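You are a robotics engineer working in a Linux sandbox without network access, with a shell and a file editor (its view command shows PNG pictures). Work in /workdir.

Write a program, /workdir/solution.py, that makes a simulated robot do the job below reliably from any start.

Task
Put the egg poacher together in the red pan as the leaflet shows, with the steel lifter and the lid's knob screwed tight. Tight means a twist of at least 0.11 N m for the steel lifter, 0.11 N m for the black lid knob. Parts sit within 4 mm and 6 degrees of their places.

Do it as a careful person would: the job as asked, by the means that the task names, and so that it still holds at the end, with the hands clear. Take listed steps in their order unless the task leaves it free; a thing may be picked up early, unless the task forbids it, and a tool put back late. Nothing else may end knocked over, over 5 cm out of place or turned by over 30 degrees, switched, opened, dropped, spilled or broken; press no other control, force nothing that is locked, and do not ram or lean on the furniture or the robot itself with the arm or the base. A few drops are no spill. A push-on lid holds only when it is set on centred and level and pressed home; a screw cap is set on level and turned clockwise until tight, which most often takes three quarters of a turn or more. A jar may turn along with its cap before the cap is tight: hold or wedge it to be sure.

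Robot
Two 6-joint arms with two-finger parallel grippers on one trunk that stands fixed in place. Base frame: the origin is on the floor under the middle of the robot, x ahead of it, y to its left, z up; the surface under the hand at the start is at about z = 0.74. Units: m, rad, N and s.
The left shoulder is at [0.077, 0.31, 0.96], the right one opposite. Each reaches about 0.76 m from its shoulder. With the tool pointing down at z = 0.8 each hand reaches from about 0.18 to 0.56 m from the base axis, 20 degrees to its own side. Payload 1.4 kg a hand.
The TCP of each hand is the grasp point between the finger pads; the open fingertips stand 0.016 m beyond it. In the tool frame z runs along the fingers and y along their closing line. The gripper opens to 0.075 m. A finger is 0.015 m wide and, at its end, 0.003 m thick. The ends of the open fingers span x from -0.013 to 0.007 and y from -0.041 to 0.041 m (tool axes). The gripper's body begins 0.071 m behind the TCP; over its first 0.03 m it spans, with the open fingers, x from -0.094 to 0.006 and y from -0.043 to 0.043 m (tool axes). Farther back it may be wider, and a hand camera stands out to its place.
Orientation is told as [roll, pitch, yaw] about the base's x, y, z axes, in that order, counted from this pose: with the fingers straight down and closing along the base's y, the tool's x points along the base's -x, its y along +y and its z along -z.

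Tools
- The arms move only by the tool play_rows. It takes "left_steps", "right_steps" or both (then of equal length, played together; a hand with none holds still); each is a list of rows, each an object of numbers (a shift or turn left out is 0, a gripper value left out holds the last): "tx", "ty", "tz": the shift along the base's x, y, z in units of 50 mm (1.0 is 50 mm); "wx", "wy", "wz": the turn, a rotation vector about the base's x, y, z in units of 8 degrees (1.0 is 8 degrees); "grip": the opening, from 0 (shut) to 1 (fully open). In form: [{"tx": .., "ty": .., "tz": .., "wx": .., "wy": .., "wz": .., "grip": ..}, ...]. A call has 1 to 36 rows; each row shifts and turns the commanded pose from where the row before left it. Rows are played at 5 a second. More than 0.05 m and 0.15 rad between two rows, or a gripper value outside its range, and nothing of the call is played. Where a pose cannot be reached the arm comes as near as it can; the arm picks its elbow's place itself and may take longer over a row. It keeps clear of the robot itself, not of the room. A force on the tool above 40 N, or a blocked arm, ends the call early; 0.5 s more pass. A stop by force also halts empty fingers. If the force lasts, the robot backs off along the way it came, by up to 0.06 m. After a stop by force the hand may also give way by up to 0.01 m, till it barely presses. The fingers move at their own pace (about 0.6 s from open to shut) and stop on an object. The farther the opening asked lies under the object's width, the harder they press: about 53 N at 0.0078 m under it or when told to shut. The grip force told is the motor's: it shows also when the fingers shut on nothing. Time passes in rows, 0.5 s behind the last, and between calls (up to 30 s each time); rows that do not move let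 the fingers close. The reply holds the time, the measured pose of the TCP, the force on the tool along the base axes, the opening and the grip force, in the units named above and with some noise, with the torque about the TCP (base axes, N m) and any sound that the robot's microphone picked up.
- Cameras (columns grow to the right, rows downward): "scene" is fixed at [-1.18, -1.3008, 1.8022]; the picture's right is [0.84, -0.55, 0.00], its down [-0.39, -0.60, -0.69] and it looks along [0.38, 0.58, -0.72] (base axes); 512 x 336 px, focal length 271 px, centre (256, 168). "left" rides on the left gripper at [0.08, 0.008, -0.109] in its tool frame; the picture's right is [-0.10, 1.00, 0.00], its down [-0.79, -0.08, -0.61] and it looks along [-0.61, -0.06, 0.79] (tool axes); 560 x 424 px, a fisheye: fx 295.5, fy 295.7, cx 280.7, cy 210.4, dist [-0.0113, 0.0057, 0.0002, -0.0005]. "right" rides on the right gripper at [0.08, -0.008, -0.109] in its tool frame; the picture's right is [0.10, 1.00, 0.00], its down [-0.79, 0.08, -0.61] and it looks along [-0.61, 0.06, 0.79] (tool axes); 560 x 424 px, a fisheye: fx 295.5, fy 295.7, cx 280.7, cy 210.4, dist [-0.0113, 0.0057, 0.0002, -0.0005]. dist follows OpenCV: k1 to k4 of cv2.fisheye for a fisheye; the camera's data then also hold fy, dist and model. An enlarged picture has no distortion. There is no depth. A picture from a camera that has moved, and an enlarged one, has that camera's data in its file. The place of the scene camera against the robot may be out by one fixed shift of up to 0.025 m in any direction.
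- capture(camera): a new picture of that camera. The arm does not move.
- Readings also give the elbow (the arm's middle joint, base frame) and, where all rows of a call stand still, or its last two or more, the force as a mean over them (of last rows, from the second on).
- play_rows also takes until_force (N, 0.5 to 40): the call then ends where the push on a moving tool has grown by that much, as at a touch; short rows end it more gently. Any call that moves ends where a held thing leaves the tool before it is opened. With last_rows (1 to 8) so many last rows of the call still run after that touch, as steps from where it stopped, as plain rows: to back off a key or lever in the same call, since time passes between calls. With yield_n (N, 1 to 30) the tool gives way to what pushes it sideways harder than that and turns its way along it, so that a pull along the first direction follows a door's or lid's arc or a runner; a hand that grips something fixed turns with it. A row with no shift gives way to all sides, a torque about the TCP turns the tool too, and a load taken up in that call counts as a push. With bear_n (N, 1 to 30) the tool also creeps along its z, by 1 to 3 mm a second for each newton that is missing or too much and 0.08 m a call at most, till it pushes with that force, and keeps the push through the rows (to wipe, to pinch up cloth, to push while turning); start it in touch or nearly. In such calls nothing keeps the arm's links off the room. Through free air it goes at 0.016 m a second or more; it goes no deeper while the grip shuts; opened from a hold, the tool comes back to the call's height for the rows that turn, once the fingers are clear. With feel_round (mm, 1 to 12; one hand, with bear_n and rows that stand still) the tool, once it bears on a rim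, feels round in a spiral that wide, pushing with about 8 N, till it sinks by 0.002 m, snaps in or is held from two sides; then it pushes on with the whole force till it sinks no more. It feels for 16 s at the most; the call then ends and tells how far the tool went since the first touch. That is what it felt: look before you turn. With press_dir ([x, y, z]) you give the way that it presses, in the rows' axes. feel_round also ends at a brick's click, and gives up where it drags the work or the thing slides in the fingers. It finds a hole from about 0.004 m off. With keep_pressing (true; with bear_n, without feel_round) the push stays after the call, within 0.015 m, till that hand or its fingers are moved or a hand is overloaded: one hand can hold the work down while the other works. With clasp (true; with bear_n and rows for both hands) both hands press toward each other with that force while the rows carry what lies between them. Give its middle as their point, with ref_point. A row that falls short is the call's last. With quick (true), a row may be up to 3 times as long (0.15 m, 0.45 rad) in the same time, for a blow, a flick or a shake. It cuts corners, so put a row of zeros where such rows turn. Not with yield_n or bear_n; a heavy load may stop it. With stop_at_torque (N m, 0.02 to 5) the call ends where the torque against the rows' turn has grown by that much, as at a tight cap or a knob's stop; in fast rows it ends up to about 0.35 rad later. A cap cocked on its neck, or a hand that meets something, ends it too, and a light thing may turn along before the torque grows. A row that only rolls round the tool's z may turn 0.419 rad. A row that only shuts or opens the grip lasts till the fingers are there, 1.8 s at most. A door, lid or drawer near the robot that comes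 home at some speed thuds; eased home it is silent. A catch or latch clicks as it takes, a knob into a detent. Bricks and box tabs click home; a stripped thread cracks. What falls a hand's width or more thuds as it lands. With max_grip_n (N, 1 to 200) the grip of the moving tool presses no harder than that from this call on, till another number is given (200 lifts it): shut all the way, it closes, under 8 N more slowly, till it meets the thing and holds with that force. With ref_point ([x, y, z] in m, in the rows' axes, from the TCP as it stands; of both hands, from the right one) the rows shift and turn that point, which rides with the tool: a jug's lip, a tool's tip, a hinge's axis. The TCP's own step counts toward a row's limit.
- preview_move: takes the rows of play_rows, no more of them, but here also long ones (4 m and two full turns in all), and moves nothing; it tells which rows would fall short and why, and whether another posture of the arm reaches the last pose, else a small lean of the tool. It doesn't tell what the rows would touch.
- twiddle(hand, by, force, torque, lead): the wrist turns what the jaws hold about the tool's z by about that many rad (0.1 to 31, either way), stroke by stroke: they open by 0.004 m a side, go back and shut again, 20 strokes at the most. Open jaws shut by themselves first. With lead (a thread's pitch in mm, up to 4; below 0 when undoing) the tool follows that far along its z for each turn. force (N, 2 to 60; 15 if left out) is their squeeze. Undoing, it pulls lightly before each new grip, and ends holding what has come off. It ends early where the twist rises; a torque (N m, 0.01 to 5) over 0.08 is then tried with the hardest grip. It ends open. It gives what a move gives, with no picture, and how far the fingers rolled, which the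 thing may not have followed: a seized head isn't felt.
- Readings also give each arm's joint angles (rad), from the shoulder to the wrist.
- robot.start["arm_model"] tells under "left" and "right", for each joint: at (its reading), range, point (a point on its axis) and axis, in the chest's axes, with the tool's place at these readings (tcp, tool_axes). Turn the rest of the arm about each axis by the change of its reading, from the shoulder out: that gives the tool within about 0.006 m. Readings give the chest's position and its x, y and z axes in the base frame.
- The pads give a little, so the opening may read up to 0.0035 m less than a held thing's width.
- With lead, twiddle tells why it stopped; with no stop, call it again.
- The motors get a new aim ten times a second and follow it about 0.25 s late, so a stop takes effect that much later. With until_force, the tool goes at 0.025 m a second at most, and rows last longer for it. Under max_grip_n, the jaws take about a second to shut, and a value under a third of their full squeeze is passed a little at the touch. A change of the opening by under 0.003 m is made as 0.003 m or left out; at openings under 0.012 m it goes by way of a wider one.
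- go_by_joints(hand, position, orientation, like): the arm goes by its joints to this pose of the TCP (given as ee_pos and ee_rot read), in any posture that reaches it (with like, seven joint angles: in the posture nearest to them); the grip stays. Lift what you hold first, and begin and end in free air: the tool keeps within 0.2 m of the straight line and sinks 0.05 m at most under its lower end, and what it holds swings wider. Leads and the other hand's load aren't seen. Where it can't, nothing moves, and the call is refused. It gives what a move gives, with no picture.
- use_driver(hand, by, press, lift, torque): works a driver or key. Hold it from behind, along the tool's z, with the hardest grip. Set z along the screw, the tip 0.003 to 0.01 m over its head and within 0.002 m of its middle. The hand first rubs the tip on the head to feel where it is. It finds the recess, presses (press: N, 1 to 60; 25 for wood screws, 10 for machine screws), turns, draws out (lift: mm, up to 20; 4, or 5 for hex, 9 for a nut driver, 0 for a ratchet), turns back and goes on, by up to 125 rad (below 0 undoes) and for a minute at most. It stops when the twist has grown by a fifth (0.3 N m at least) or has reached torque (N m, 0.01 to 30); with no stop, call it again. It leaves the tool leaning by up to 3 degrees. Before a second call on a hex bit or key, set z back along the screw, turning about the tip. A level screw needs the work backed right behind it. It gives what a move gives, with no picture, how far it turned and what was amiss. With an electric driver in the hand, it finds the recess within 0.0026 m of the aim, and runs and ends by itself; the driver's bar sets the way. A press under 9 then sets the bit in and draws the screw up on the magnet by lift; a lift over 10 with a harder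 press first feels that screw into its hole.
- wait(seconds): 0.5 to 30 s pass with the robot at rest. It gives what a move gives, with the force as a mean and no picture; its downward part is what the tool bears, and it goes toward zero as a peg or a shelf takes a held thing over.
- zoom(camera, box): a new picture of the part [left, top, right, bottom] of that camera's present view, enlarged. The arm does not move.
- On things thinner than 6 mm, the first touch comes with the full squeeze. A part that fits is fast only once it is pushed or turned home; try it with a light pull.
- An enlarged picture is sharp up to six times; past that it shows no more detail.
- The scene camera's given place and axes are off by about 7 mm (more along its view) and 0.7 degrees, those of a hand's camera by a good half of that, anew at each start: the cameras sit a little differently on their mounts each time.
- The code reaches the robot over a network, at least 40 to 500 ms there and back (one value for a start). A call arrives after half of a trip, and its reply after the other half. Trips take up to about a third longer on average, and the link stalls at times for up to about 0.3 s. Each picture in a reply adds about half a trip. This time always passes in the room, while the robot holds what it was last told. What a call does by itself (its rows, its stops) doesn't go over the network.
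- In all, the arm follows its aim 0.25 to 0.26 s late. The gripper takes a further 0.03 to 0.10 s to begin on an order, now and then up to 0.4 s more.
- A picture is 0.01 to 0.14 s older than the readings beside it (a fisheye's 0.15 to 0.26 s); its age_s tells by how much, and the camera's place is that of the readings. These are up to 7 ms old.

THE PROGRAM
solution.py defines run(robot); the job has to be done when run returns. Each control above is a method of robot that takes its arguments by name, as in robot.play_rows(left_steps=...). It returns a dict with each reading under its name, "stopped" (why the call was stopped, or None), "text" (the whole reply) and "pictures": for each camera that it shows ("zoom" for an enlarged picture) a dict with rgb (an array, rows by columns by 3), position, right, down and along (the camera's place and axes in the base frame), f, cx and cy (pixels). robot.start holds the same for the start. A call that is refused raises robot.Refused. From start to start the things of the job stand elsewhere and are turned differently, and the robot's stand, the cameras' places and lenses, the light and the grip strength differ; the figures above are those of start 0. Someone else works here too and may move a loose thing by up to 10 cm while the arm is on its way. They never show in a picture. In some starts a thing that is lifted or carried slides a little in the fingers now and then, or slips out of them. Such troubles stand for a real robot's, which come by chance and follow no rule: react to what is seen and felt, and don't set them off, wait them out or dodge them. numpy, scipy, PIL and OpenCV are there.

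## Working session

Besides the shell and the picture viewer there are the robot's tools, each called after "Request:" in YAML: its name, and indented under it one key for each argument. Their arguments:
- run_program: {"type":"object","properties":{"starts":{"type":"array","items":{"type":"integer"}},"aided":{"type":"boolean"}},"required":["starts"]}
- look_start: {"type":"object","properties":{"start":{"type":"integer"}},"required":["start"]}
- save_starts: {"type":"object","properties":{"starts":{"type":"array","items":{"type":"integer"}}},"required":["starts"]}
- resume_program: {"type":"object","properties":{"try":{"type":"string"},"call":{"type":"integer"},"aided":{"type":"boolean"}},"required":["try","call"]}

Start 0 reads:
time: 0.0
left_ee_pos: [0.2681, 0.4512, 1.0088]
left_ee_rot: [0.012, -0.003, 0.003]
left_ft_force: [0.4, -0.2, -0.2]
left_moment: [-0.02, -0.01, 0.0]
left_grip_width: 0.0751
left_grip_force: 0.0
left_joint angles: [-0.534, 0.08, 0.0, 1.628, 1.424, 1.58, -0.532]
left_elbow: [0.095, 0.3211, 1.2229]
right_ee_pos: [0.3024, -0.1411, 0.9789]
right_ee_rot: [0.006, 0.0, 0.001]
right_ft_force: [-0.1, -0.2, 0.9]
right_moment: [0.01, 0.01, -0.06]
right_grip_width: 0.0751
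right_grip_force: 0.0
right_joint angles: [0.504, 0.208, 0.0, 1.599, 1.333, 1.567, 0.503]
right_elbow: [0.125, -0.2639, 1.218]
chest position: [-0.0, 0.0001, 0.9601]
chest axes: [[1.0, 0.0004, 0.0], [-0.0004, 1.0, 0.0], [0.0, 0.0, 1.0]]
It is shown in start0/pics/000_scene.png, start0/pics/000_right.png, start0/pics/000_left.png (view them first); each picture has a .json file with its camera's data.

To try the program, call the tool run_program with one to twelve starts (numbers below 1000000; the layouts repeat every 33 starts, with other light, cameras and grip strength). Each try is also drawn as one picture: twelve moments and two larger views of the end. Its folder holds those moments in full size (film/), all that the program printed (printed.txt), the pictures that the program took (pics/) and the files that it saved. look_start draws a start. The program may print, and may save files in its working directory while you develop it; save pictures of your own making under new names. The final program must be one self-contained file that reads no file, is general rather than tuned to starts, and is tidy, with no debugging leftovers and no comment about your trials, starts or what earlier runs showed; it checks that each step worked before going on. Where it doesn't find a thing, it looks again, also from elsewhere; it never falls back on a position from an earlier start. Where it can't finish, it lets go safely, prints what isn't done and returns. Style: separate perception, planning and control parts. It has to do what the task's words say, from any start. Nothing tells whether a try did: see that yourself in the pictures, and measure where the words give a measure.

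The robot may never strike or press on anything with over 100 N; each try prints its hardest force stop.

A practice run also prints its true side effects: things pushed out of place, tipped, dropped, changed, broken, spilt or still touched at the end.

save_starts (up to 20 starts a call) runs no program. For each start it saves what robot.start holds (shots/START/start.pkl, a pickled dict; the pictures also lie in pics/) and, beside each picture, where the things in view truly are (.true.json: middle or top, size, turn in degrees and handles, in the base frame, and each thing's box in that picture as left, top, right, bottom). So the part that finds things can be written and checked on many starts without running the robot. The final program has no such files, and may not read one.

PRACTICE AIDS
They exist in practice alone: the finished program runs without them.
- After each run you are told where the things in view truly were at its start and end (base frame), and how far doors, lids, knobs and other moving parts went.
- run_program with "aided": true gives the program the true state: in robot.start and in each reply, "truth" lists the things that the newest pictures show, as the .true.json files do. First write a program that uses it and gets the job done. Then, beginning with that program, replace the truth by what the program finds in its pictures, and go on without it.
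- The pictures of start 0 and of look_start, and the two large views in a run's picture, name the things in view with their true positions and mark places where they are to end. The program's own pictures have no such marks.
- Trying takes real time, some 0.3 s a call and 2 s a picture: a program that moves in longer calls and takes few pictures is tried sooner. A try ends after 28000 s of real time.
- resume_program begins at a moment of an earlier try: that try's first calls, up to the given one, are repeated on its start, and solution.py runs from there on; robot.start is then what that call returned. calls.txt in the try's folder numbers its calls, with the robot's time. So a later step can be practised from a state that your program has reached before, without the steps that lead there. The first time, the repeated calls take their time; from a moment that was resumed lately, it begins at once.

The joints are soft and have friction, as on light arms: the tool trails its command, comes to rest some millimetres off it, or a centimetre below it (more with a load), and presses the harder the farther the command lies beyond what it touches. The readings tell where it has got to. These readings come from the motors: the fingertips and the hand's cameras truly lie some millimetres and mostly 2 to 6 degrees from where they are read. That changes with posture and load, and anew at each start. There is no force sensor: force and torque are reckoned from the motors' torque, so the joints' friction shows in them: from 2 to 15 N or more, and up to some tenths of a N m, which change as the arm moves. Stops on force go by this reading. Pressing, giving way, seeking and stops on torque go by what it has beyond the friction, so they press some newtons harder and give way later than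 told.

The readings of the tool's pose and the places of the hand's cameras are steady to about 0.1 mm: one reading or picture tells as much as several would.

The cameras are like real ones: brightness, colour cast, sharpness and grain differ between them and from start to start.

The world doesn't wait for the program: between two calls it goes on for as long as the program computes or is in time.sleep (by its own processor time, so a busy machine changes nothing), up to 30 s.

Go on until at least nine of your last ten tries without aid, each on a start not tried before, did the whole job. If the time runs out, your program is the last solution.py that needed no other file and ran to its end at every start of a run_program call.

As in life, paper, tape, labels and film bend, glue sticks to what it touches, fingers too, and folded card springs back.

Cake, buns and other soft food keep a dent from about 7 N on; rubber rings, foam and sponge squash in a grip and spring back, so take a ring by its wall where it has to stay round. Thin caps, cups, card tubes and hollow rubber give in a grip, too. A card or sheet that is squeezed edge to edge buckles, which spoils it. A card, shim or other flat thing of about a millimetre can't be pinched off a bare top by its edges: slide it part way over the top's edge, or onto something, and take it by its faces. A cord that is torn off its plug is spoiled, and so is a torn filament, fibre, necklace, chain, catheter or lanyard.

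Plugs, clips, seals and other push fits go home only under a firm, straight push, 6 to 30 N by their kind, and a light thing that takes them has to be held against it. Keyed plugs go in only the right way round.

```bash
cd /workdir; ls -laR . | head -50; cat start0/pics/*.json; nproc; free -g; python3 -V; python3 -c "import cv2, scipy, numpy; print(cv2.__version__, scipy.__version__, numpy.__version__)"; pip list 2>/dev/null
```

```text
.:
total 16
drwxr-xr-x  4 agent agent 4096 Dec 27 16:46 .
drwxr-xr-x 22 root  root  4096 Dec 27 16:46 ..
drwxr-xr-x  2 agent agent 4096 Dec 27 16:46 pics
drwxr-xr-x  3 agent agent 4096 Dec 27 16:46 start0

./pics:
total 8
drwxr-xr-x 2 agent agent 4096 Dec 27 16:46 .
drwxr-xr-x 4 agent agent 4096 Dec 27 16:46 ..

./start0:
total 12
drwxr-xr-x 3 agent agent 4096 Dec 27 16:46 .
drwxr-xr-x 4 agent agent 4096 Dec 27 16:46 ..
drwxr-xr-x 2 agent agent 4096 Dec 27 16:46 pics

./start0/pics:
total 952
drwxr-xr-x 2 agent agent   4096 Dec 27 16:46 .
drwxr-xr-x 3 agent agent   4096 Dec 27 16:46 ..
-rw-r--r-- 1 agent agent    272 Jan  1  1970 000_left.json
-rw-r--r-- 1 agent agent 285898 Jan  1  1970 000_left.png
-rw-r--r-- 1 agent agent    271 Jan  1  1970 000_right.json
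-rw-r--r-- 1 agent agent 340662 Jan  1  1970 000_right.png
-rw-r--r-- 1 agent agent    197 Jan  1  1970 000_scene.json
-rw-r--r-- 1 agent agent 321871 Jan  1  1970 000_scene.png
{"position": [0.1874, 0.4568, 1.118], "right": [0.0945, 0.9955, 0.0127], "down": [0.785, -0.0824, 0.614], "along": [0.6122, -0.048, -0.7892], "f": 295.5, "cx": 280.7, "cy": 210.4, "fy": 295.7, "dist": [-0.0113, 0.0057, 0.0002, -0.0005], "model": "fisheye", "age_s": 0.179}{"position": [0.222, -0.15, 1.0884], "right": [-0.0994, 0.995, 0.0049], "down": [0.787, 0.0755, 0.6123], "along": [0.6089, 0.0647, -0.7907], "f": 295.5, "cx": 280.7, "cy": 210.4, "fy": 295.7, "dist": [-0.0113, 0.0057, 0.0002, -0.0005], "model": "fisheye", "age_s": 0.207}{"position": [-1.18, -1.3008, 1.8022], "right": [0.838, -0.5456, 0.0], "down": [-0.3931, -0.6038, -0.6935], "along": [0.3784, 0.5812, -0.7205], "f": 271.2, "cx": 256.0, "cy": 168.0, "age_s": 0.128}2
               total        used        free      shared  buff/cache   available
Mem:               3           0           3           0           0           3
Swap:              0           0           0
Python 3.13.15
4.12.0 1.16.1 2.3.5
```

View /workdir/start0/pics/000_scene.png

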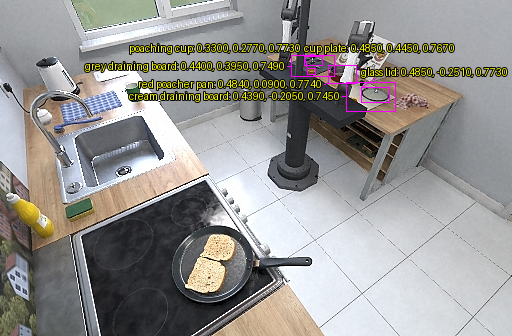

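View /workdir/start0/pics/000_right.png

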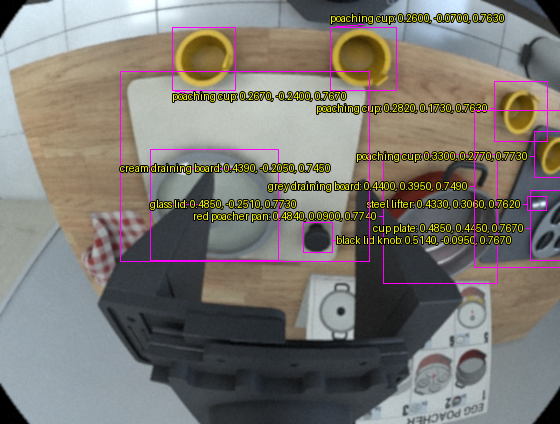

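View /workdir/start0/pics/000_left.png

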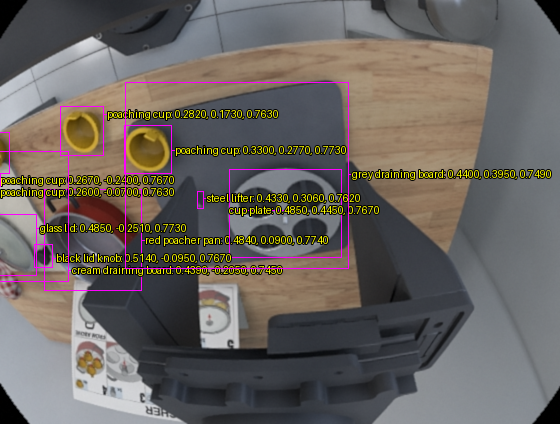

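Request:
save_starts:
  starts: [0,1,2,3,4,5,6,7,8,9,10,11,12,13,14,15,16,17,18,19]

```text
shots/0: start.pkl, pics/000_scene.true.json, pics/000_right.true.json, pics/000_left.true.json
shots/1: start.pkl, pics/000_scene.true.json, pics/000_right.true.json, pics/000_left.true.json
shots/2: start.pkl, pics/000_scene.true.json, pics/000_right.true.json, pics/000_left.true.json
shots/3: start.pkl, pics/000_scene.true.json, pics/000_right.true.json, pics/000_left.true.json
shots/4: start.pkl, pics/000_scene.true.json, pics/000_right.true.json, pics/000_left.true.json
shots/5: start.pkl, pics/000_scene.true.json, pics/000_right.true.json, pics/000_left.true.json
shots/6: start.pkl, pics/000_scene.true.json, pics/000_right.true.json, pics/000_left.true.json
shots/7: start.pkl, pics/000_scene.true.json, pics/000_right.true.json, pics/000_left.true.json
shots/8: start.pkl, pics/000_scene.true.json, pics/000_right.true.json, pics/000_left.true.json
shots/9: start.pkl, pics/000_scene.true.json, pics/000_right.true.json, pics/000_left.true.json
shots/10: start.pkl, pics/000_scene.true.json, pics/000_right.true.json, pics/000_left.true.json
shots/11: start.pkl, pics/000_scene.true.json, pics/000_right.true.json, pics/000_left.true.json
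shots/12: start.pkl, pics/000_scene.true.json, pics/000_right.true.json, pics/000_left.true.json
shots/13: start.pkl, pics/000_scene.true.json, pics/000_right.true.json, pics/000_left.true.json
shots/14: start.pkl, pics/000_scene.true.json, pics/000_right.true.json, pics/000_left.true.json
shots/15: start.pkl, pics/000_scene.true.json, pics/000_right.true.json, pics/000_left.true.json
shots/16: start.pkl, pics/000_scene.true.json, pics/000_right.true.json, pics/000_left.true.json
shots/17: start.pkl, pics/000_scene.true.json, pics/000_right.true.json, pics/000_left.true.json
shots/18: start.pkl, pics/000_scene.true.json, pics/000_right.true.json, pics/000_left.true.json
shots/19: start.pkl, pics/000_scene.true.json, pics/000_right.true.json, pics/000_left.true.json
```

Request:
save_starts:
  starts: [20,21,22,23,24,25,26,27,28,29,30,31,32]

```text
shots/20: start.pkl, pics/000_scene.true.json, pics/000_right.true.json, pics/000_left.true.json
shots/21: start.pkl, pics/000_scene.true.json, pics/000_right.true.json, pics/000_left.true.json
shots/22: start.pkl, pics/000_scene.true.json, pics/000_right.true.json, pics/000_left.true.json
shots/23: start.pkl, pics/000_scene.true.json, pics/000_right.true.json, pics/000_left.true.json
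shots/24: start.pkl, pics/000_scene.true.json, pics/000_right.true.json, pics/000_left.true.json
shots/25: start.pkl, pics/000_scene.true.json, pics/000_right.true.json, pics/000_left.true.json
shots/26: start.pkl, pics/000_scene.true.json, pics/000_right.true.json, pics/000_left.true.json
shots/27: start.pkl, pics/000_scene.true.json, pics/000_right.true.json, pics/000_left.true.json
shots/28: start.pkl, pics/000_scene.true.json, pics/000_right.true.json, pics/000_left.true.json
shots/29: start.pkl, pics/000_scene.true.json, pics/000_right.true.json, pics/000_left.true.json
shots/30: start.pkl, pics/000_scene.true.json, pics/000_right.true.json, pics/000_left.true.json
shots/31: start.pkl, pics/000_scene.true.json, pics/000_right.true.json, pics/000_left.true.json
shots/32: start.pkl, pics/000_scene.true.json, pics/000_right.true.json, pics/000_left.true.json
```

```bash
cd /workdir; ls shots/0 shots/0/pics; cat shots/0/pics/000_right.true.json; echo; cat shots/0/pics/000_left.true.json; python3 -c "
import pickle
s=pickle.load(open('shots/0/start.pkl','rb'))
for k,v in s.items():
    if k=='pictures':
        for c,p in v.items(): print(c,{a:(b.shape if a=='rgb' else b) for a,b in p.items()})
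    else: print(k,':',v)
"
```

```text
shots/0:
pics
start.pkl

shots/0/pics:
000_left.json
000_left.png
000_left.true.json
000_right.json
000_right.png
000_right.true.json
000_scene.json
000_scene.png
000_scene.true.json
{"time_s": 0.0, "things": [{"name": "red poacher pan", "centre": [0.484, 0.09, 0.774], "size": [0.192, 0.26, 0.068], "yaw": -90.0, "tilt": 0, "foot_top_z": [0.74, 0.808], "box": [383, 154, 497, 283]}, {"name": "cup plate", "centre": [0.485, 0.445, 0.767], "size": [0.177, 0.177, 0.016], "yaw": -88.0, "tilt": 0, "foot_top_z": [0.759, 0.775], "box": [530, 190, 587, 260]}, {"name": "poaching cup", "centre": [0.33, 0.277, 0.773], "size": [0.065, 0.065, 0.046], "yaw": 139.0, "tilt": 0, "foot_top_z": [0.75, 0.796], "box": [534, 131, 576, 177]}, {"name": "poaching cup", "centre": [0.282, 0.173, 0.763], "size": [0.065, 0.065, 0.046], "yaw": 163.0, "tilt": 0, "foot_top_z": [0.74, 0.786], "box": [494, 81, 547, 141]}, {"name": "poaching cup", "centre": [0.267, -0.24, 0.767], "size": [0.065, 0.065, 0.046], "yaw": 77.0, "tilt": 17, "foot_top_z": [0.734, 0.801], "box": [172, 27, 235, 90]}, {"name": "poaching cup", "centre": [0.26, -0.07, 0.763], "size": [0.065, 0.065, 0.046], "yaw": 46.0, "tilt": 0, "foot_top_z": [0.74, 0.786], "box": [330, 27, 396, 90]}, {"name": "glass lid", "centre": [0.485, -0.251, 0.773], "size": [0.194, 0.194, 0.046], "yaw": -90.0, "tilt": 0, "foot_top_z": [0.75, 0.796], "box": [150, 149, 278, 260]}, {"name": "steel lifter", "centre": [0.433, 0.306, 0.762], "size": [0.024, 0.024, 0.034], "yaw": 102.0, "tilt": 91, "foot_top_z": [0.75, 0.774], "box": [527, 196, 546, 210]}, {"name": "black lid knob", "centre": [0.514, -0.095, 0.767], "size": [0.04, 0.04, 0.034], "yaw": 46.0, "tilt": 0, "foot_top_z": [0.75, 0.784], "box": [303, 222, 332, 252]}, {"name":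 "cream draining board", "centre": [0.439, -0.205, 0.745], "size": [0.3, 0.3, 0.01], "yaw": -90.0, "tilt": 0, "foot_top_z": [0.74, 0.75], "box": [120, 71, 369, 261]}, {"name": "grey draining board", "centre": [0.44, 0.395, 0.749], "size": [0.3, 0.3, 0.019], "yaw": -88.0, "tilt": 0, "foot_top_z": [0.74, 0.759], "box": [474, 110, 613, 267]}]}
{"time_s": 0.0, "things": [{"name": "red poacher pan", "centre": [0.484, 0.09, 0.774], "size": [0.192, 0.26, 0.068], "yaw": -90.0, "tilt": 0, "foot_top_z": [0.74, 0.808], "box": [44, 189, 141, 290]}, {"name": "cup plate", "centre": [0.485, 0.445, 0.767], "size": [0.177, 0.177, 0.016], "yaw": -88.0, "tilt": 0, "foot_top_z": [0.759, 0.775], "box": [229, 169, 341, 257]}, {"name": "poaching cup", "centre": [0.33, 0.277, 0.773], "size": [0.065, 0.065, 0.046], "yaw": 139.0, "tilt": 0, "foot_top_z": [0.75, 0.796], "box": [124, 125, 171, 173]}, {"name": "poaching cup", "centre": [0.282, 0.173, 0.763], "size": [0.065, 0.065, 0.046], "yaw": 163.0, "tilt": 0, "foot_top_z": [0.74, 0.786], "box": [60, 106, 103, 155]}, {"name": "poaching cup", "centre": [0.267, -0.24, 0.767], "size": [0.065, 0.065, 0.046], "yaw": 77.0, "tilt": 17, "foot_top_z": [0.734, 0.801], "box": [-50, 156, -28, 191]}, {"name": "poaching cup", "centre": [0.26, -0.07, 0.763], "size": [0.065, 0.065, 0.046], "yaw": 46.0, "tilt": 0, "foot_top_z": [0.74, 0.786], "box": [-22, 132, 9, 173]}, {"name": "glass lid", "centre": [0.485, -0.251, 0.773], "size": [0.194, 0.194, 0.046], "yaw": -90.0, "tilt": 0, "foot_top_z": [0.75, 0.796], "box": [-21, 214, 36, 275]}, {"name": "steel lifter", "centre": [0.433, 0.306, 0.762], "size": [0.024, 0.024, 0.034], "yaw": 102.0, "tilt": 91, "foot_top_z": [0.75, 0.774], "box": [197, 191, 203, 208]}, {"name": "black lid knob", "centre": [0.514, -0.095, 0.767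], "size": [0.04, 0.04, 0.034], "yaw": 46.0, "tilt": 0, "foot_top_z": [0.75, 0.784], "box": [34, 244, 52, 267]}, {"name": "cream draining board", "centre": [0.439, -0.205, 0.745], "size": [0.3, 0.3, 0.01], "yaw": -90.0, "tilt": 0, "foot_top_z": [0.74, 0.75], "box": [-45, 151, 68, 281]}, {"name": "grey draining board", "centre": [0.44, 0.395, 0.749], "size": [0.3, 0.3, 0.019], "yaw": -88.0, "tilt": 0, "foot_top_z": [0.74, 0.759], "box": [125, 82, 348, 268]}]}stopped : None
text : time: 0.0
left_ee_pos: [0.2681, 0.4512, 1.0088]
left_ee_rot: [0.012, -0.003, 0.003]
left_ft_force: [0.4, -0.2, -0.2]
left_moment: [-0.02, -0.01, 0.0]
left_grip_width: 0.0751
left_grip_force: 0.0
left_joint angles: [-0.534, 0.08, 0.0, 1.628, 1.424, 1.58, -0.532]
left_elbow: [0.095, 0.3211, 1.2229]
right_ee_pos: [0.3024, -0.1411, 0.9789]
right_ee_rot: [0.006, 0.0, 0.001]
right_ft_force: [-0.1, -0.2, 0.9]
right_moment: [0.01, 0.01, -0.06]
right_grip_width: 0.0751
right_grip_force: 0.0
right_joint angles: [0.504, 0.208, 0.0, 1.599, 1.333, 1.567, 0.503]
right_elbow: [0.125, -0.2639, 1.218]
chest position: [-0.0, 0.0001, 0.9601]
chest axes: [[1.0, 0.0004, 0.0], [-0.0004, 1.0, 0.0], [0.0, 0.0, 1.0]]
time : 0.0
left_ee_pos : [0.2681, 0.4512, 1.0088]
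left_ee_rot : [0.012, -0.003, 0.003]
left_ft_force : [0.4, -0.2, -0.2]
left_moment : [-0.02, -0.01, 0.0]
left_grip_width : 0.0751
left_grip_force : 0.0
left_joint angles : [-0.534, 0.08, 0.0, 1.628, 1.424, 1.58, -0.532]
left_elbow : [0.095, 0.3211, 1.2229]
right_ee_pos : [0.3024, -0.1411, 0.9789]
right_ee_rot : [0.006, 0.0, 0.001]
right_ft_force : [-0.1, -0.2, 0.9]
right_moment : [0.01, 0.01, -0.06]
right_grip_width : 0.0751
right_grip_force : 0.0
right_joint angles : [0.504, 0.208, 0.0, 1.599, 1.333, 1.567, 0.503]
right_elbow : [0.125, -0.2639, 1.218]
chest position : [-0.0, 0.0001, 0.9601]
chest axes : [[1.0, 0.0004, 0.0], [-0.0004, 1.0, 0.0], [0.0, 0.0, 1.0]]
scene {'position': array([-1.18  , -1.3008,  1.8022]), 'right': array([ 0.838 , -0.5456,  0.    ]), 'down': array([-0.3931, -0.6038, -0.6935]), 'along': array([ 0.3784,  0.5812, -0.7205]), 'f': 271.2, 'cx': 256.0, 'cy': 168.0, 'age_s': 0.128, 'rgb': (336, 512, 3)}
right {'position': array([ 0.222 , -0.15  ,  1.0884]), 'right': array([-0.0994,  0.995 ,  0.0049]), 'down': array([0.787 , 0.0755, 0.6123]), 'along': array([ 0.6089,  0.0647, -0.7907]), 'f': 295.5, 'cx': 280.7, 'cy': 210.4, 'fy': 295.7, 'dist': array([-0.0113,  0.0057,  0.0002, -0.0005]), 'model': 'fisheye', 'age_s': 0.207, 'rgb': (424, 560, 3)}
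left {'position': array([0.1874, 0.4568, 1.118 ]), 'right': array([0.0945, 0.9955, 0.0127]), 'down': array([ 0.785 , -0.0824,  0.614 ]), 'along': array([ 0.6122, -0.048 , -0.7892]), 'f': 295.5, 'cx': 280.7, 'cy': 210.4, 'fy': 295.7, 'dist': array([-0.0113,  0.0057,  0.0002, -0.0005]), 'model': 'fisheye', 'age_s': 0.179, 'rgb': (424, 560, 3)}
arm_model : {'left': {'at': [-0.53477, 0.07976, 0.0, 1.62804, 1.42401, 1.57952, -0.53215], 'range': [[-2.58309, 3.01942], [-1.53589, 2.05949], [0.0, 0.0], [0.03491, 3.05433], [-1.53589, 1.53589], [0.03491, 3.10669], [-2.05949, 2.05949]], 'point': [[0.06, 0.3, -0.0409], [0.0772, 0.3102, 0.0], [0.0772, 0.3102, 0.0], [0.0953, 0.3209, 0.2632], [0.3112, 0.4488, 0.2891], [0.3458, 0.4693, 0.2155], [0.3119, 0.4496, 0.1798]], 'axis': [[0.0, 0.0, -1.0], [-0.5097, 0.8604, 0.0], [0.0, 0.0, 0.0], [-0.5097, 0.8604, 0.0], [-0.5097, 0.8604, 0.0], [0.8603, 0.5096, 0.0097], [-0.0039, -0.0124, 0.9999]], 'slides': [False, False, False, False, False, False, False], 'tcp': [0.2684, 0.4511, 0.0487], 'tool_axes': [[-1.0, -0.0027, -0.004], [-0.0028, 0.9999, 0.0124], [0.0039, 0.0124, -0.9999]]}, 'right': {'at': [0.5044, 0.20769, 0.0, 1.59837, 1.33308, 1.56661, 0.50265], 'range': [[-2.58309, 3.01942], [-1.53589, 2.05949], [0.0, 0.0], [0.03491, 3.05433], [-1.53589, 1.53589], [0.03491, 3.10669], [-2.05949, 2.05949]], 'point': [[0.06, -0.3, -0.0409], [0.0775, -0.2903, 0.0], [0.0775, -0.2903, 0.0], [0.1252, -0.264, 0.2583], [0.346, -0.1421, 0.2595], [0.3807, -0.1229, 0.1856], [0.3462, -0.1419, 0.1502]], 'axis': [[0.0, 0.0, 1.0], [-0.4833, 0.8755, 0.0], [0.0, 0.0, 0.0], [-0.4833, 0.8755, 0.0], [-0.4833, 0.8755, 0.0], [-0.8755, -0.4833, -0.0024], [0.0, 0.0049, -1.0]], 'slides': [False, False, False, False, False, False, False], 'tcp': [0.3022, -0.1413, 0.0192], 'tool_axes':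 [[-1.0, -0.0017, 0.0], [-0.0017, 1.0, 0.0049], [0.0, 0.0049, -1.0]]}}
```

```bash
cd /workdir; cat > tab.py <<'E'
import json,glob,pickle
for s in range(33):
    th={}
    for c in ['scene','left','right']:
        for t in json.load(open(f'shots/{s}/pics/000_{c}.true.json'))['things']:
            th[(t['name'],tuple(t['centre']))]=t
    st=pickle.load(open(f'shots/{s}/start.pkl','rb'))
    print('---',s,st['left_ee_pos'],st['right_ee_pos'], st['chest position'])
    for k in sorted(th):
        t=th[k]; print('  ',t['name'][:14].ljust(14),t['centre'],t['size'],t['yaw'],t['tilt'],t['foot_top_z'], {a:b for a,b in t.items() if a not in ('name','centre','size','yaw','tilt','foot_top_z','box')} or '')
E
python3 tab.py | head -150
```

```text
--- 0 [0.2681, 0.4512, 1.0088] [0.3024, -0.1411, 0.9789] [-0.0, 0.0001, 0.9601]
   black lid knob [0.514, -0.095, 0.767] [0.04, 0.04, 0.034] 46.0 0 [0.75, 0.784] 
   cream draining [0.439, -0.205, 0.745] [0.3, 0.3, 0.01] -90.0 0 [0.74, 0.75] 
   cup plate      [0.485, 0.445, 0.767] [0.177, 0.177, 0.016] -88.0 0 [0.759, 0.775] 
   glass lid      [0.485, -0.251, 0.773] [0.194, 0.194, 0.046] -90.0 0 [0.75, 0.796] 
   grey draining  [0.44, 0.395, 0.749] [0.3, 0.3, 0.019] -88.0 0 [0.74, 0.759] 
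   poaching cup   [0.26, -0.07, 0.763] [0.065, 0.065, 0.046] 46.0 0 [0.74, 0.786] 
   poaching cup   [0.267, -0.24, 0.767] [0.065, 0.065, 0.046] 77.0 17 [0.734, 0.801] 
   poaching cup   [0.282, 0.173, 0.763] [0.065, 0.065, 0.046] 163.0 0 [0.74, 0.786] 
   poaching cup   [0.33, 0.277, 0.773] [0.065, 0.065, 0.046] 139.0 0 [0.75, 0.796] 
   red poacher pa [0.484, 0.09, 0.774] [0.192, 0.26, 0.068] -90.0 0 [0.74, 0.808] 
   steel lifter   [0.433, 0.306, 0.762] [0.024, 0.024, 0.034] 102.0 91 [0.75, 0.774] 
--- 1 [0.3099, 0.1218, 0.9796] [0.3091, -0.1244, 0.9794] [-0.0001, -0.0002, 0.96]
   black lid knob [0.605, -0.067, 0.767] [0.04, 0.04, 0.034] 160.0 0 [0.75, 0.784] 
   cream draining [0.488, -0.196, 0.745] [0.3, 0.3, 0.01] -87.0 0 [0.74, 0.75] 
   cup plate      [0.515, 0.417, 0.767] [0.177, 0.177, 0.016] -85.0 0 [0.759, 0.775] 
   glass lid      [0.537, -0.24, 0.773] [0.194, 0.194, 0.046] -87.0 0 [0.75, 0.796] 
   grey draining  [0.471, 0.365, 0.749] [0.3, 0.3, 0.019] -85.0 0 [0.74, 0.759] 
   poaching cup   [0.333, -0.075, 0.773] [0.065, 0.065, 0.046] -5.0 0 [0.75, 0.796] 
   poaching cup   [0.36, 0.286, 0.773] [0.065, 0.065, 0.046] 102.0 0 [0.75, 0.796] 
   poaching cup   [0.479, -0.072, 0.773] [0.065, 0.065, 0.046] 168.0 0 [0.75, 0.796] 
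   poaching cup   [0.538, 0.263, 0.773] [0.065, 0.065, 0.046] -88.0 0 [0.75, 0.796] 
   red poacher pa [0.534, 0.09, 0.774] [0.192, 0.26, 0.068] -90.0 0 [0.74, 0.808] 
   steel lifter   [0.381, 0.087, 0.752] [0.024, 0.024, 0.034] -75.0 91 [0.736, 0.768] 
--- 2 [0.282, 0.4305, 0.9753] [0.2883, -0.1676, 1.0199] [-0.0, -0.0, 0.9599]
   black lid knob [0.573, -0.163, 0.767] [0.04, 0.04, 0.034] 87.0 0 [0.75, 0.784] 
   cream draining [0.489, -0.305, 0.745] [0.3, 0.3, 0.01] -90.0 0 [0.74, 0.75] 
   cup plate      [0.51, 0.35, 0.767] [0.177, 0.177, 0.016] -89.0 0 [0.759, 0.775] 
   glass lid      [0.535, -0.351, 0.773] [0.194, 0.194, 0.046] -90.0 0 [0.75, 0.796] 
   grey draining  [0.463, 0.302, 0.749] [0.3, 0.3, 0.019] -89.0 0 [0.74, 0.759] 
   poaching cup   [0.325, -0.086, 0.763] [0.065, 0.065, 0.046] 86.0 0 [0.74, 0.786] 
   poaching cup   [0.329, 0.262, 0.773] [0.065, 0.065, 0.046] -76.0 0 [0.75, 0.796] 
   poaching cup   [0.389, -0.231, 0.773] [0.065, 0.065, 0.046] -6.0 0 [0.75, 0.796] 
   poaching cup   [0.455, 0.163, 0.773] [0.065, 0.065, 0.046] 112.0 0 [0.75, 0.796] 
   red poacher pa [0.515, -0.001, 0.774] [0.192, 0.26, 0.068] -86.0 0 [0.74, 0.808] 
   steel lifter   [0.555, 0.235, 0.762] [0.024, 0.024, 0.034] -12.0 91 [0.75, 0.774] 
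--- 3 [0.3077, 0.1302, 0.9792] [0.3018, -0.1399, 0.9788] [-0.0, -0.0001, 0.9599]
   black lid knob [0.594, -0.143, 0.767] [0.04, 0.04, 0.034] -90.0 0 [0.75, 0.784] 
   cream draining [0.489, -0.255, 0.745] [0.3, 0.3, 0.01] -90.0 0 [0.74, 0.75] 
   cup plate      [0.522, 0.37, 0.767] [0.177, 0.177, 0.016] -90.0 0 [0.759, 0.775] 
   glass lid      [0.535, -0.301, 0.773] [0.194, 0.194, 0.046] -90.0 0 [0.75, 0.796] 
   grey draining  [0.474, 0.322, 0.749] [0.3, 0.3, 0.019] -90.0 0 [0.74, 0.759] 
   poaching cup   [0.351, -0.201, 0.773] [0.065, 0.065, 0.046] 104.0 0 [0.75, 0.796] 
   poaching cup   [0.366, 0.198, 0.773] [0.065, 0.065, 0.046] -111.0 0 [0.75, 0.796] 
   poaching cup   [0.472, 0.227, 0.773] [0.065, 0.065, 0.046] 18.0 0 [0.75, 0.796] 
   poaching cup   [0.479, -0.113, 0.773] [0.065, 0.065, 0.046] 15.0 0 [0.75, 0.796] 
   red poacher pa [0.534, 0.04, 0.774] [0.192, 0.26, 0.068] -90.0 0 [0.74, 0.808] 
   steel lifter   [0.355, -0.028, 0.752] [0.024, 0.024, 0.034] 8.0 81 [0.737, 0.766] 
--- 4 [0.3104, 0.121, 0.9795] [0.2926, -0.1612, 0.9795] [0.0001, 0.0001, 0.96]
   black lid knob [0.459, -0.114, 0.767] [0.04, 0.04, 0.034] 162.0 0 [0.75, 0.784] 
   cream draining [0.444, -0.243, 0.745] [0.3, 0.3, 0.01] -90.0 0 [0.74, 0.75] 
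   cup plate      [0.483, 0.36, 0.767] [0.177, 0.177, 0.016] -89.0 0 [0.759, 0.775] 
   glass lid      [0.49, -0.289, 0.773] [0.194, 0.194, 0.046] -90.0 0 [0.75, 0.796] 
   grey draining  [0.436, 0.311, 0.749] [0.3, 0.3, 0.019] -89.0 0 [0.74, 0.759] 
   poaching cup   [0.273, 0.047, 0.763] [0.065, 0.065, 0.046] 134.0 0 [0.74, 0.786] 
   poaching cup   [0.276, -0.093, 0.767] [0.065, 0.065, 0.046] 111.0 17 [0.732, 0.803] 
   poaching cup   [0.337, 0.297, 0.773] [0.065, 0.065, 0.046] -29.0 0 [0.75, 0.796] 
   poaching cup   [0.371, -0.139, 0.773] [0.065, 0.065, 0.046] 91.0 0 [0.75, 0.796] 
   red poacher pa [0.473, 0.036, 0.774] [0.192, 0.26, 0.068] -88.0 0 [0.74, 0.808] 
   steel lifter   [0.495, 0.17, 0.762] [0.024, 0.024, 0.034] 93.0 91 [0.75, 0.774] 
--- 5 [0.269, 0.4567, 0.9786] [0.3398, -0.2007, 0.979] [-0.0, -0.0002, 0.9601]
   black lid knob [0.394, -0.098, 0.767] [0.04, 0.04, 0.034] -90.0 0 [0.75, 0.784] 
   cream draining [0.464, -0.184, 0.745] [0.3, 0.3, 0.01] -94.0 0 [0.74, 0.75] 
   cup plate      [0.522, 0.452, 0.767] [0.177, 0.177, 0.016] -90.0 0 [0.759, 0.775] 
   glass lid      [0.378, -0.271, 0.773] [0.194, 0.194, 0.046] -105.0 0 [0.75, 0.796] 
   grey draining  [0.473, 0.404, 0.749] [0.3, 0.3, 0.019] -90.0 0 [0.74, 0.759] 
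   poaching cup   [0.329, 0.007, 0.763] [0.065, 0.065, 0.046] 5.0 0 [0.74, 0.786] 
   poaching cup   [0.349, 0.266, 0.773] [0.065, 0.065, 0.046] 145.0 0 [0.75, 0.796] 
   poaching cup   [0.476, 0.274, 0.773] [0.065, 0.065, 0.046] 168.0 0 [0.75, 0.796] 
   poaching cup   [0.628, -0.19, 0.769] [0.065, 0.065, 0.046] -41.0 26 [0.729, 0.809] 
   red poacher pa [0.527, 0.094, 0.774] [0.192, 0.26, 0.068] -88.0 0 [0.74, 0.808] 
   steel lifter   [0.34, 0.091, 0.752] [0.024, 0.024, 0.034] -70.0 81 [0.737, 0.766] 
--- 6 [0.3002, 0.1438, 0.9791] [0.3187, -0.1003, 0.9795] [-0.0001, -0.0001, 0.96]
   black lid knob [0.529, 0.052, 0.757] [0.04, 0.04, 0.034] -46.0 180 [0.74, 0.774] 
   cream draining [0.439, -0.155, 0.745] [0.3, 0.3, 0.01] -90.0 0 [0.74, 0.75] 
   cup plate      [0.459, 0.48, 0.767] [0.177, 0.177, 0.016] -88.0 0 [0.759, 0.775] 
   glass lid      [0.517, -0.201, 0.773] [0.194, 0.194, 0.046] -94.0 0 [0.75, 0.796] 
   grey draining  [0.412, 0.431, 0.749] [0.3, 0.3, 0.019] -88.0 0 [0.74, 0.759] 
   poaching cup   [0.266, 0.241, 0.763] [0.065, 0.065, 0.046] -164.0 0 [0.74, 0.786] 
   poaching cup   [0.273, 0.368, 0.773] [0.065, 0.065, 0.046] 21.0 0 [0.75, 0.796] 
   poaching cup   [0.295, -0.191, 0.773] [0.065, 0.065, 0.046] 65.0 0 [0.75, 0.796] 
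   poaching cup   [0.324, -0.014, 0.773] [0.065, 0.065, 0.046] -127.0 0 [0.75, 0.796] 
   red poacher pa [0.475, 0.157, 0.774] [0.192, 0.26, 0.068] -93.0 0 [0.74, 0.808] 
   steel lifter   [0.472, 0.368, 0.762] [0.024, 0.024, 0.034] -172.0 91 [0.75, 0.774] 
--- 7 [0.3091, 0.1248, 0.9794] [0.3142, -0.1094, 0.9792] [0.0, -0.0001, 0.96]
   black lid knob [0.358, 0.041, 0.757] [0.04, 0.04, 0.034] 176.0 0 [0.74, 0.774] 
   cream draining [0.489, -0.155, 0.745] [0.3, 0.3, 0.01] -90.0 0 [0.74, 0.75] 
   cup plate      [0.521, 0.503, 0.767] [0.177, 0.177, 0.016] -96.0 0 [0.759, 0.775] 
   glass lid      [0.535, -0.201, 0.773] [0.194, 0.194, 0.046] -90.0 0 [0.75, 0.796] 
   grey draining  [0.468, 0.461, 0.749] [0.3, 0.3, 0.019] -96.0 0 [0.74, 0.759] 
   poaching cup   [0.316, -0.211, 0.767] [0.065, 0.065, 0.046] 165.0 16 [0.734, 0.8] 
   poaching cup   [0.319, -0.039, 0.768] [0.065, 0.065, 0.046] 77.0 18 [0.734, 0.802] 
   poaching cup   [0.347, 0.13, 0.763] [0.065, 0.065, 0.046] -108.0 0 [0.74, 0.786] 
   poaching cup   [0.528, 0.311, 0.773] [0.065, 0.065, 0.046] -77.0 0 [0.75, 0.796] 
   red poacher pa [0.534, 0.14, 0.774] [0.192, 0.26, 0.068] -90.0 0 [0.74, 0.808] 
   steel lifter   [0.315, 0.347, 0.762] [0.024, 0.024, 0.034] 156.0 91 [0.75, 0.774] 
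--- 8 [0.3037, 0.1349, 0.9796] [0.2535, -0.1023, 1.0125] [0.0001, -0.0, 0.96]
   black lid knob [0.569, -0.099, 0.767] [0.04, 0.04, 0.034] -152.0 0 [0.75, 0.784] 
   cream draining [0.439, -0.205, 0.745] [0.3, 0.3, 0.01] -90.0 0 [0.74, 0.75] 
   cup plate      [0.473, 0.453, 0.767] [0.177, 0.177, 0.016] -91.0 0 [0.759, 0.775] 
   glass lid      [0.485, -0.251, 0.773] [0.194, 0.194, 0.046] -90.0 0 [0.75, 0.796] 
   grey draining  [0.424, 0.406, 0.749] [0.3, 0.3, 0.019] -91.0 0 [0.74, 0.759] 
   poaching cup   [0.251, 0.399, 0.767] [0.065, 0.065, 0.046] 86.0 16 [0.736, 0.799] 
   poaching cup   [0.27, 0.025, 0.763] [0.065, 0.065, 0.046] 35.0 0 [0.74, 0.786] 
   poaching cup   [0.272, -0.106, 0.768] [0.065, 0.065, 0.046] -74.0 21 [0.732, 0.804] 
   poaching cup   [0.303, 0.293, 0.773] [0.065, 0.065, 0.046] -3.0 0 [0.75, 0.796] 
   red poacher pa [0.484, 0.09, 0.774] [0.192, 0.26, 0.068] -90.0 0 [0.74, 0.808] 
   steel lifter   [0.427, 0.214, 0.752] [0.024, 0.024, 0.034] 84.0 81 [0.737, 0.766] 
--- 9 [0.2951, 0.4101, 0.9767] [0.3341, -0.2105, 0.9792] [-0.0, 0.0001, 0.96]
   black lid knob [0.46, -0.151, 0.767] [0.04, 0.04, 0.034] 167.0 0 [0.75, 0.784] 
   cream draining [0.389, -0.255, 0.745] [0.3, 0.3, 0.01] -90.0 0 [0.74, 0.75] 
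   cup plate      [0.43, 0.394, 0.767] [0.177, 0.177, 0.016] -89.0 0 [0.759, 0.775] 
   glass lid      [0.435, -0.301, 0.773] [0.194, 0.194, 0.046] -90.0 0 [0.75, 0.796] 
   grey draining  [0.383, 0.345, 0.749] [0.3, 0.3, 0.019] -89.0 0 [0.74, 0.759] Traceback (most recent call last):
  File "/workdir/tab.py", line 10, in <module>
    t=th[k]; print('  ',t['name'][:14].ljust(14),t['centre'],t['size'],t['yaw'],t['tilt'],t['foot_top_z'], {a:b for a,b in t.items() if a not in ('name','centre','size','yaw','tilt','foot_top_z','box')} or '')
                                                             ~^^^^^^^^
KeyError: 'size'
```

```bash
cd /workdir; mkdir -p v; cat > mont.py <<'E'
import sys,pickle,numpy as np,cv2
def sheet(ss,out):
    rows=[]
    for s in ss:
        st=pickle.load(open(f'shots/{s}/start.pkl','rb'))
        im=np.hstack([st['left']['rgb'][::-1,::-1],st['right']['rgb'][::-1,::-1]]).copy()
        cv2.putText(im,str(s),(5,30),0,1,(255,255,0),2)
        rows.append(im)
    n=len(rows)//2
    im=np.hstack([np.vstack(rows[:n]),np.vstack(rows[n:])])
    cv2.imwrite(out,im[:,:,::-1])
sheet(range(0,6),'v/a.png');sheet(range(6,12),'v/b.png')
E
python3 mont.py
```

```text
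Traceback (most recent call last):
  File "/workdir/mont.py", line 12, in <module>
    sheet(range(0,6),'v/a.png');sheet(range(6,12),'v/b.png')
    ~~~~~^^^^^^^^^^^^^^^^^^^^^^
  File "/workdir/mont.py", line 6, in sheet
    im=np.hstack([st['left']['rgb'][::-1,::-1],st['right']['rgb'][::-1,::-1]]).copy()
                  ~~^^^^^^^^
KeyError: 'left'
```

View /workdir/v/a.png

```text
The path /workdir/v/a.png does not exist. Please provide a valid path.
```

```bash
cd /workdir; python3 -c "
import pickle
s=pickle.load(open('shots/0/start.pkl','rb'))
print(s.keys()); print(s['pictures'].keys())"
sed -i "s/st\['left'\]/st['pictures']['left']/; s/st\['right'\]/st['pictures']['right']/" mont.py; python3 mont.py
cat > tab.py <<'E'
import json,glob,pickle,sys
for s in range(9,33):
    th={}
    for c in ['scene','left','right']:
        for t in json.load(open(f'shots/{s}/pics/000_{c}.true.json'))['things']:
            th[(t['name'],tuple(t.get('centre',t.get('top',()))))]=t
    st=pickle.load(open(f'shots/{s}/start.pkl','rb'))
    o=f'{s}: '
    for k in sorted(th):
        t=th[k]
        if 'size' not in t: o+=str(t); continue
        n={'black lid knob':'K','cream draining board':'cb','cup plate':'P','glass lid':'L','grey draining board':'gb','poaching cup':'c','red poacher pan':'PAN','steel lifter':'S'}.get(t['name'],t['name'])
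        o+=f"{n}({t['centre'][0]:.2f},{t['centre'][1]:.2f},{t['centre'][2]:.3f}"+(f",t{t['tilt']}" if t['tilt'] else '')+(f",y{t['yaw']:.0f}" if n in 'PAN L' else '')+") "
    print(o)
E
python3 tab.py
```

```text
dict_keys(['stopped', 'text', 'time', 'left_ee_pos', 'left_ee_rot', 'left_ft_force', 'left_moment', 'left_grip_width', 'left_grip_force', 'left_joint angles', 'left_elbow', 'right_ee_pos', 'right_ee_rot', 'right_ft_force', 'right_moment', 'right_grip_width', 'right_grip_force', 'right_joint angles', 'right_elbow', 'chest position', 'chest axes', 'pictures', 'arm_model'])
dict_keys(['scene', 'right', 'left'])
9: K(0.46,-0.15,0.767) cb(0.39,-0.26,0.745) P(0.43,0.39,0.767,y-89) L(0.43,-0.30,0.773,y-90) gb(0.38,0.34,0.749) {'name': 'napkin', 'centre': [0.576, -0.52, 0.763], 'corners': [[0.467, -0.545, 0.746], [0.617, -0.616, 0.748], [0.662, -0.49, 0.75], [0.457, -0.433, 0.743]], 'top_z': 0.819, 'own_corners': [[0.583, -0.535, 0.741], [0.639, -0.601, 0.745], [0.652, -0.529, 0.771], [0.457, -0.433, 0.743]], 'lies_open': 0.23, 'box': [62, 157, 151, 262]}c(0.21,-0.14,0.763) c(0.22,0.28,0.769,t25) c(0.24,-0.04,0.763) c(0.28,-0.24,0.773) PAN(0.43,0.04,0.774,y-90) S(0.50,0.18,0.751,t81) 
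10: K(0.56,0.00,0.767) cb(0.49,-0.14,0.745) P(0.53,0.48,0.767,y-93) L(0.54,-0.18,0.773,y-91) gb(0.48,0.44,0.749) c(0.30,0.33,0.768,t18) c(0.33,0.03,0.763) c(0.41,0.31,0.773) c(0.48,-0.02,0.773) PAN(0.53,0.14,0.774,y-90) S(0.51,0.35,0.762,t91) 
11: K(0.45,-0.21,0.767) cb(0.49,-0.16,0.745) P(0.51,0.50,0.767,y-90) L(0.64,-0.19,0.773,y3) gb(0.46,0.46,0.749) c(0.32,0.07,0.763) c(0.34,0.19,0.763) c(0.35,-0.07,0.773) c(0.40,0.33,0.773) PAN(0.53,0.14,0.774,y-90) S(0.53,0.36,0.762,t91) 
12: K(0.32,-0.12,0.757) cb(0.49,-0.26,0.745) P(0.53,0.38,0.767,y-91) L(0.54,-0.30,0.773,y-90) gb(0.48,0.34,0.749) c(0.34,0.04,0.763) c(0.37,0.22,0.773) c(0.38,-0.33,0.773) c(0.56,-0.12,0.773) PAN(0.53,0.04,0.774,y-90) S(0.49,0.22,0.762,t91) 
13: K(0.58,-0.01,0.767) cb(0.53,-0.15,0.745) P(0.59,0.48,0.767,y-91) L(0.49,-0.25,0.773,y94) c(0.36,0.36,0.767,t14) c(0.38,0.09,0.763) c(0.41,-0.09,0.773) c(0.47,0.33,0.773) PAN(0.58,0.14,0.774,y-90) S(0.46,0.50,0.762,t91) 
14: K(0.46,0.07,0.757,t70) cb(0.42,-0.11,0.745) P(0.46,0.55,0.767,y-82) L(0.58,-0.15,0.772,t6,y-2) gb(0.42,0.50,0.749) leaflet(0.72,0.21,0.873) c(0.25,-0.12,0.768,t19) c(0.32,0.47,0.773) c(0.36,0.01,0.773) c(0.37,0.36,0.773) PAN(0.48,0.19,0.774,y-90) S(0.48,0.44,0.762,t91) 
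15: K(0.36,-0.11,0.767) cb(0.49,-0.20,0.745) P(0.53,0.45,0.767,y-93) L(0.54,-0.25,0.773,y-90) gb(0.48,0.41,0.749) c(0.34,0.06,0.763) c(0.37,-0.26,0.773) c(0.45,0.30,0.773) c(0.50,-0.08,0.773) PAN(0.53,0.09,0.774,y-90) S(0.62,0.33,0.762,t91) 
16: K(0.62,0.04,0.767) cb(0.49,-0.10,0.745) P(0.53,0.52,0.767,y-94) L(0.54,-0.15,0.773,y-90) gb(0.48,0.48,0.749) c(0.30,0.36,0.767,t17) c(0.32,-0.11,0.768,t17) c(0.39,0.02,0.773) c(0.57,0.36,0.773) PAN(0.52,0.20,0.774,y-90) S(0.67,0.47,0.752,t81) 
17: K(0.45,-0.03,0.767) P(0.57,0.48,0.767,y-90) L(0.46,-0.24,0.773,y98) gb(0.52,0.43,0.749) c(0.35,0.39,0.769,t23) c(0.36,-0.04,0.769,t25) c(0.54,0.30,0.773) c(0.54,-0.05,0.773) PAN(0.56,0.12,0.774,y-88) S(0.41,0.51,0.762,t91) 
18: K(0.37,-0.10,0.767) cb(0.44,-0.20,0.745) P(0.48,0.42,0.767,y-92) L(0.49,-0.25,0.773,y-90) gb(0.43,0.38,0.749) c(0.25,0.25,0.767,t17) c(0.32,0.45,0.773) c(0.32,-0.25,0.773) c(0.46,-0.09,0.773) PAN(0.46,0.08,0.774,y-84) S(0.31,0.38,0.761,t81) 
19: K(0.55,-0.01,0.767) cb(0.44,-0.15,0.745) P(0.46,0.50,0.767,y-90) L(0.48,-0.20,0.773,y-90) gb(0.41,0.45,0.749) c(0.29,0.01,0.768,t19) c(0.29,0.21,0.763) c(0.42,-0.05,0.773) c(0.42,0.33,0.773) PAN(0.48,0.14,0.774,y-90) S(0.55,0.32,0.762,t91) 
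20: K(0.34,0.13,0.757) cb(0.49,-0.20,0.745) P(0.53,0.45,0.767,y-91) L(0.54,-0.25,0.773,y-90) gb(0.48,0.40,0.749) c(0.33,0.03,0.763) c(0.39,-0.27,0.773) c(0.39,0.28,0.773) c(0.52,0.26,0.773) PAN(0.53,0.09,0.774,y-90) S(0.61,0.29,0.762,t91) 
21: K(0.48,-0.19,0.767) cb(0.54,-0.30,0.745) P(0.58,0.35,0.767,y-91) L(0.58,-0.35,0.773,y-90) gb(0.53,0.30,0.749) c(0.37,-0.20,0.767,t17) c(0.37,0.02,0.763) c(0.42,-0.29,0.773) c(0.46,0.16,0.773) PAN(0.57,-0.04,0.774,y-92) S(0.42,0.26,0.762,t91) 
22: K(0.24,0.00,0.757) cb(0.39,-0.26,0.745) P(0.44,0.38,0.767,y-90) L(0.44,-0.31,0.773,y-89) gb(0.39,0.34,0.749) c(0.23,-0.25,0.769,t24) c(0.27,0.34,0.773) c(0.36,0.19,0.773) c(0.41,-0.16,0.773) PAN(0.42,0.03,0.774,y-93) S(0.48,0.25,0.762,t91) 
23: K(0.34,-0.25,0.767) cb(0.44,-0.26,0.745) P(0.47,0.40,0.767,y-89) L(0.48,-0.30,0.773,y-90) gb(0.43,0.35,0.749) leaflet(0.73,0.04,0.873) c(0.28,-0.08,0.763) c(0.31,0.29,0.773) c(0.44,0.22,0.773) c(0.56,-0.12,0.773) PAN(0.48,0.04,0.774,y-90) S(0.31,0.12,0.752,t81) 
24: K(0.45,-0.34,0.767) cb(0.46,-0.25,0.745) P(0.52,0.38,0.767,y-87) L(0.59,-0.29,0.773,y-90) gb(0.47,0.33,0.749) c(0.30,-0.27,0.769,t24) c(0.32,0.16,0.763) c(0.35,0.33,0.773) c(0.47,-0.13,0.773) PAN(0.53,0.05,0.774,y-92) S(0.55,0.22,0.762,t91) 
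25: K(0.51,-0.16,0.767) cb(0.44,-0.26,0.745) P(0.47,0.39,0.767,y-93) L(0.48,-0.30,0.773,y-90) gb(0.42,0.35,0.749) c(0.29,-0.04,0.763) c(0.29,-0.29,0.773) c(0.30,0.31,0.773) c(0.42,-0.14,0.773) PAN(0.48,0.04,0.774,y-90) S(0.30,0.05,0.752,t81) 
26: K(0.47,0.01,0.767) cb(0.44,-0.10,0.745) P(0.49,0.53,0.767,y-90) L(0.48,-0.15,0.773,y-90) gb(0.44,0.48,0.749) leaflet(0.72,0.16,0.873) c(0.27,0.37,0.768,t18) c(0.32,-0.16,0.773) c(0.37,0.32,0.769,t25) c(0.40,0.03,0.773) PAN(0.48,0.19,0.774,y-90) S(0.25,0.46,0.752,t81) 
27: K(0.54,-0.03,0.767) cb(0.49,-0.15,0.745) P(0.52,0.48,0.767,y-95) L(0.54,-0.20,0.773,y-90) gb(0.47,0.43,0.749) c(0.29,0.49,0.763) c(0.35,-0.01,0.773) c(0.36,-0.23,0.773) c(0.39,0.30,0.773) PAN(0.53,0.14,0.774,y-90) S(0.64,0.26,0.752,t81) 
28: K(0.51,-0.08,0.757,t70) cb(0.44,-0.26,0.745) P(0.49,0.38,0.767,y-89) L(0.49,-0.25,0.773,y88) gb(0.44,0.33,0.749) c(0.28,-0.08,0.763) c(0.29,0.16,0.767,t13) c(0.31,-0.25,0.773) c(0.38,-0.09,0.769,t23) PAN(0.48,0.04,0.774,y-90) S(0.36,0.32,0.762,t91) 
29: K(0.37,-0.20,0.767) cb(0.49,-0.20,0.745) P(0.54,0.43,0.767,y-90) L(0.54,-0.25,0.773,y-90) gb(0.49,0.39,0.749) c(0.34,0.07,0.763) c(0.36,-0.08,0.773) c(0.38,0.26,0.773) c(0.59,0.24,0.773) PAN(0.53,0.09,0.774,y-90) S(0.31,0.42,0.752,t81) 
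30: K(0.59,0.10,0.757,t180) cb(0.49,-0.10,0.745) P(0.54,0.54,0.767,y-90) L(0.54,-0.15,0.773,y-90) gb(0.49,0.49,0.749) c(0.32,0.23,0.763) c(0.36,0.07,0.763) c(0.49,-0.00,0.773) c(0.52,0.35,0.773) PAN(0.53,0.19,0.774,y-90) S(0.63,0.39,0.762,t91) 
31: K(0.37,-0.08,0.757) cb(0.49,-0.26,0.745) P(0.52,0.40,0.767,y-95) L(0.54,-0.30,0.773,y-90) gb(0.46,0.35,0.749) c(0.32,-0.28,0.768,t17) c(0.34,0.28,0.773) c(0.34,0.02,0.763) c(0.48,0.25,0.773) PAN(0.53,0.04,0.774,y-90) S(0.71,0.35,0.752,t91) 
32: K(0.31,-0.05,0.757) cb(0.49,-0.15,0.745) P(0.50,0.50,0.767,y-88) L(0.54,-0.20,0.773,y-90) gb(0.46,0.45,0.749) c(0.32,-0.22,0.769,t24) c(0.34,0.07,0.763) c(0.34,0.44,0.773) c(0.36,0.33,0.773) PAN(0.53,0.14,0.774,y-90) S(0.48,0.30,0.762,t91) 
```

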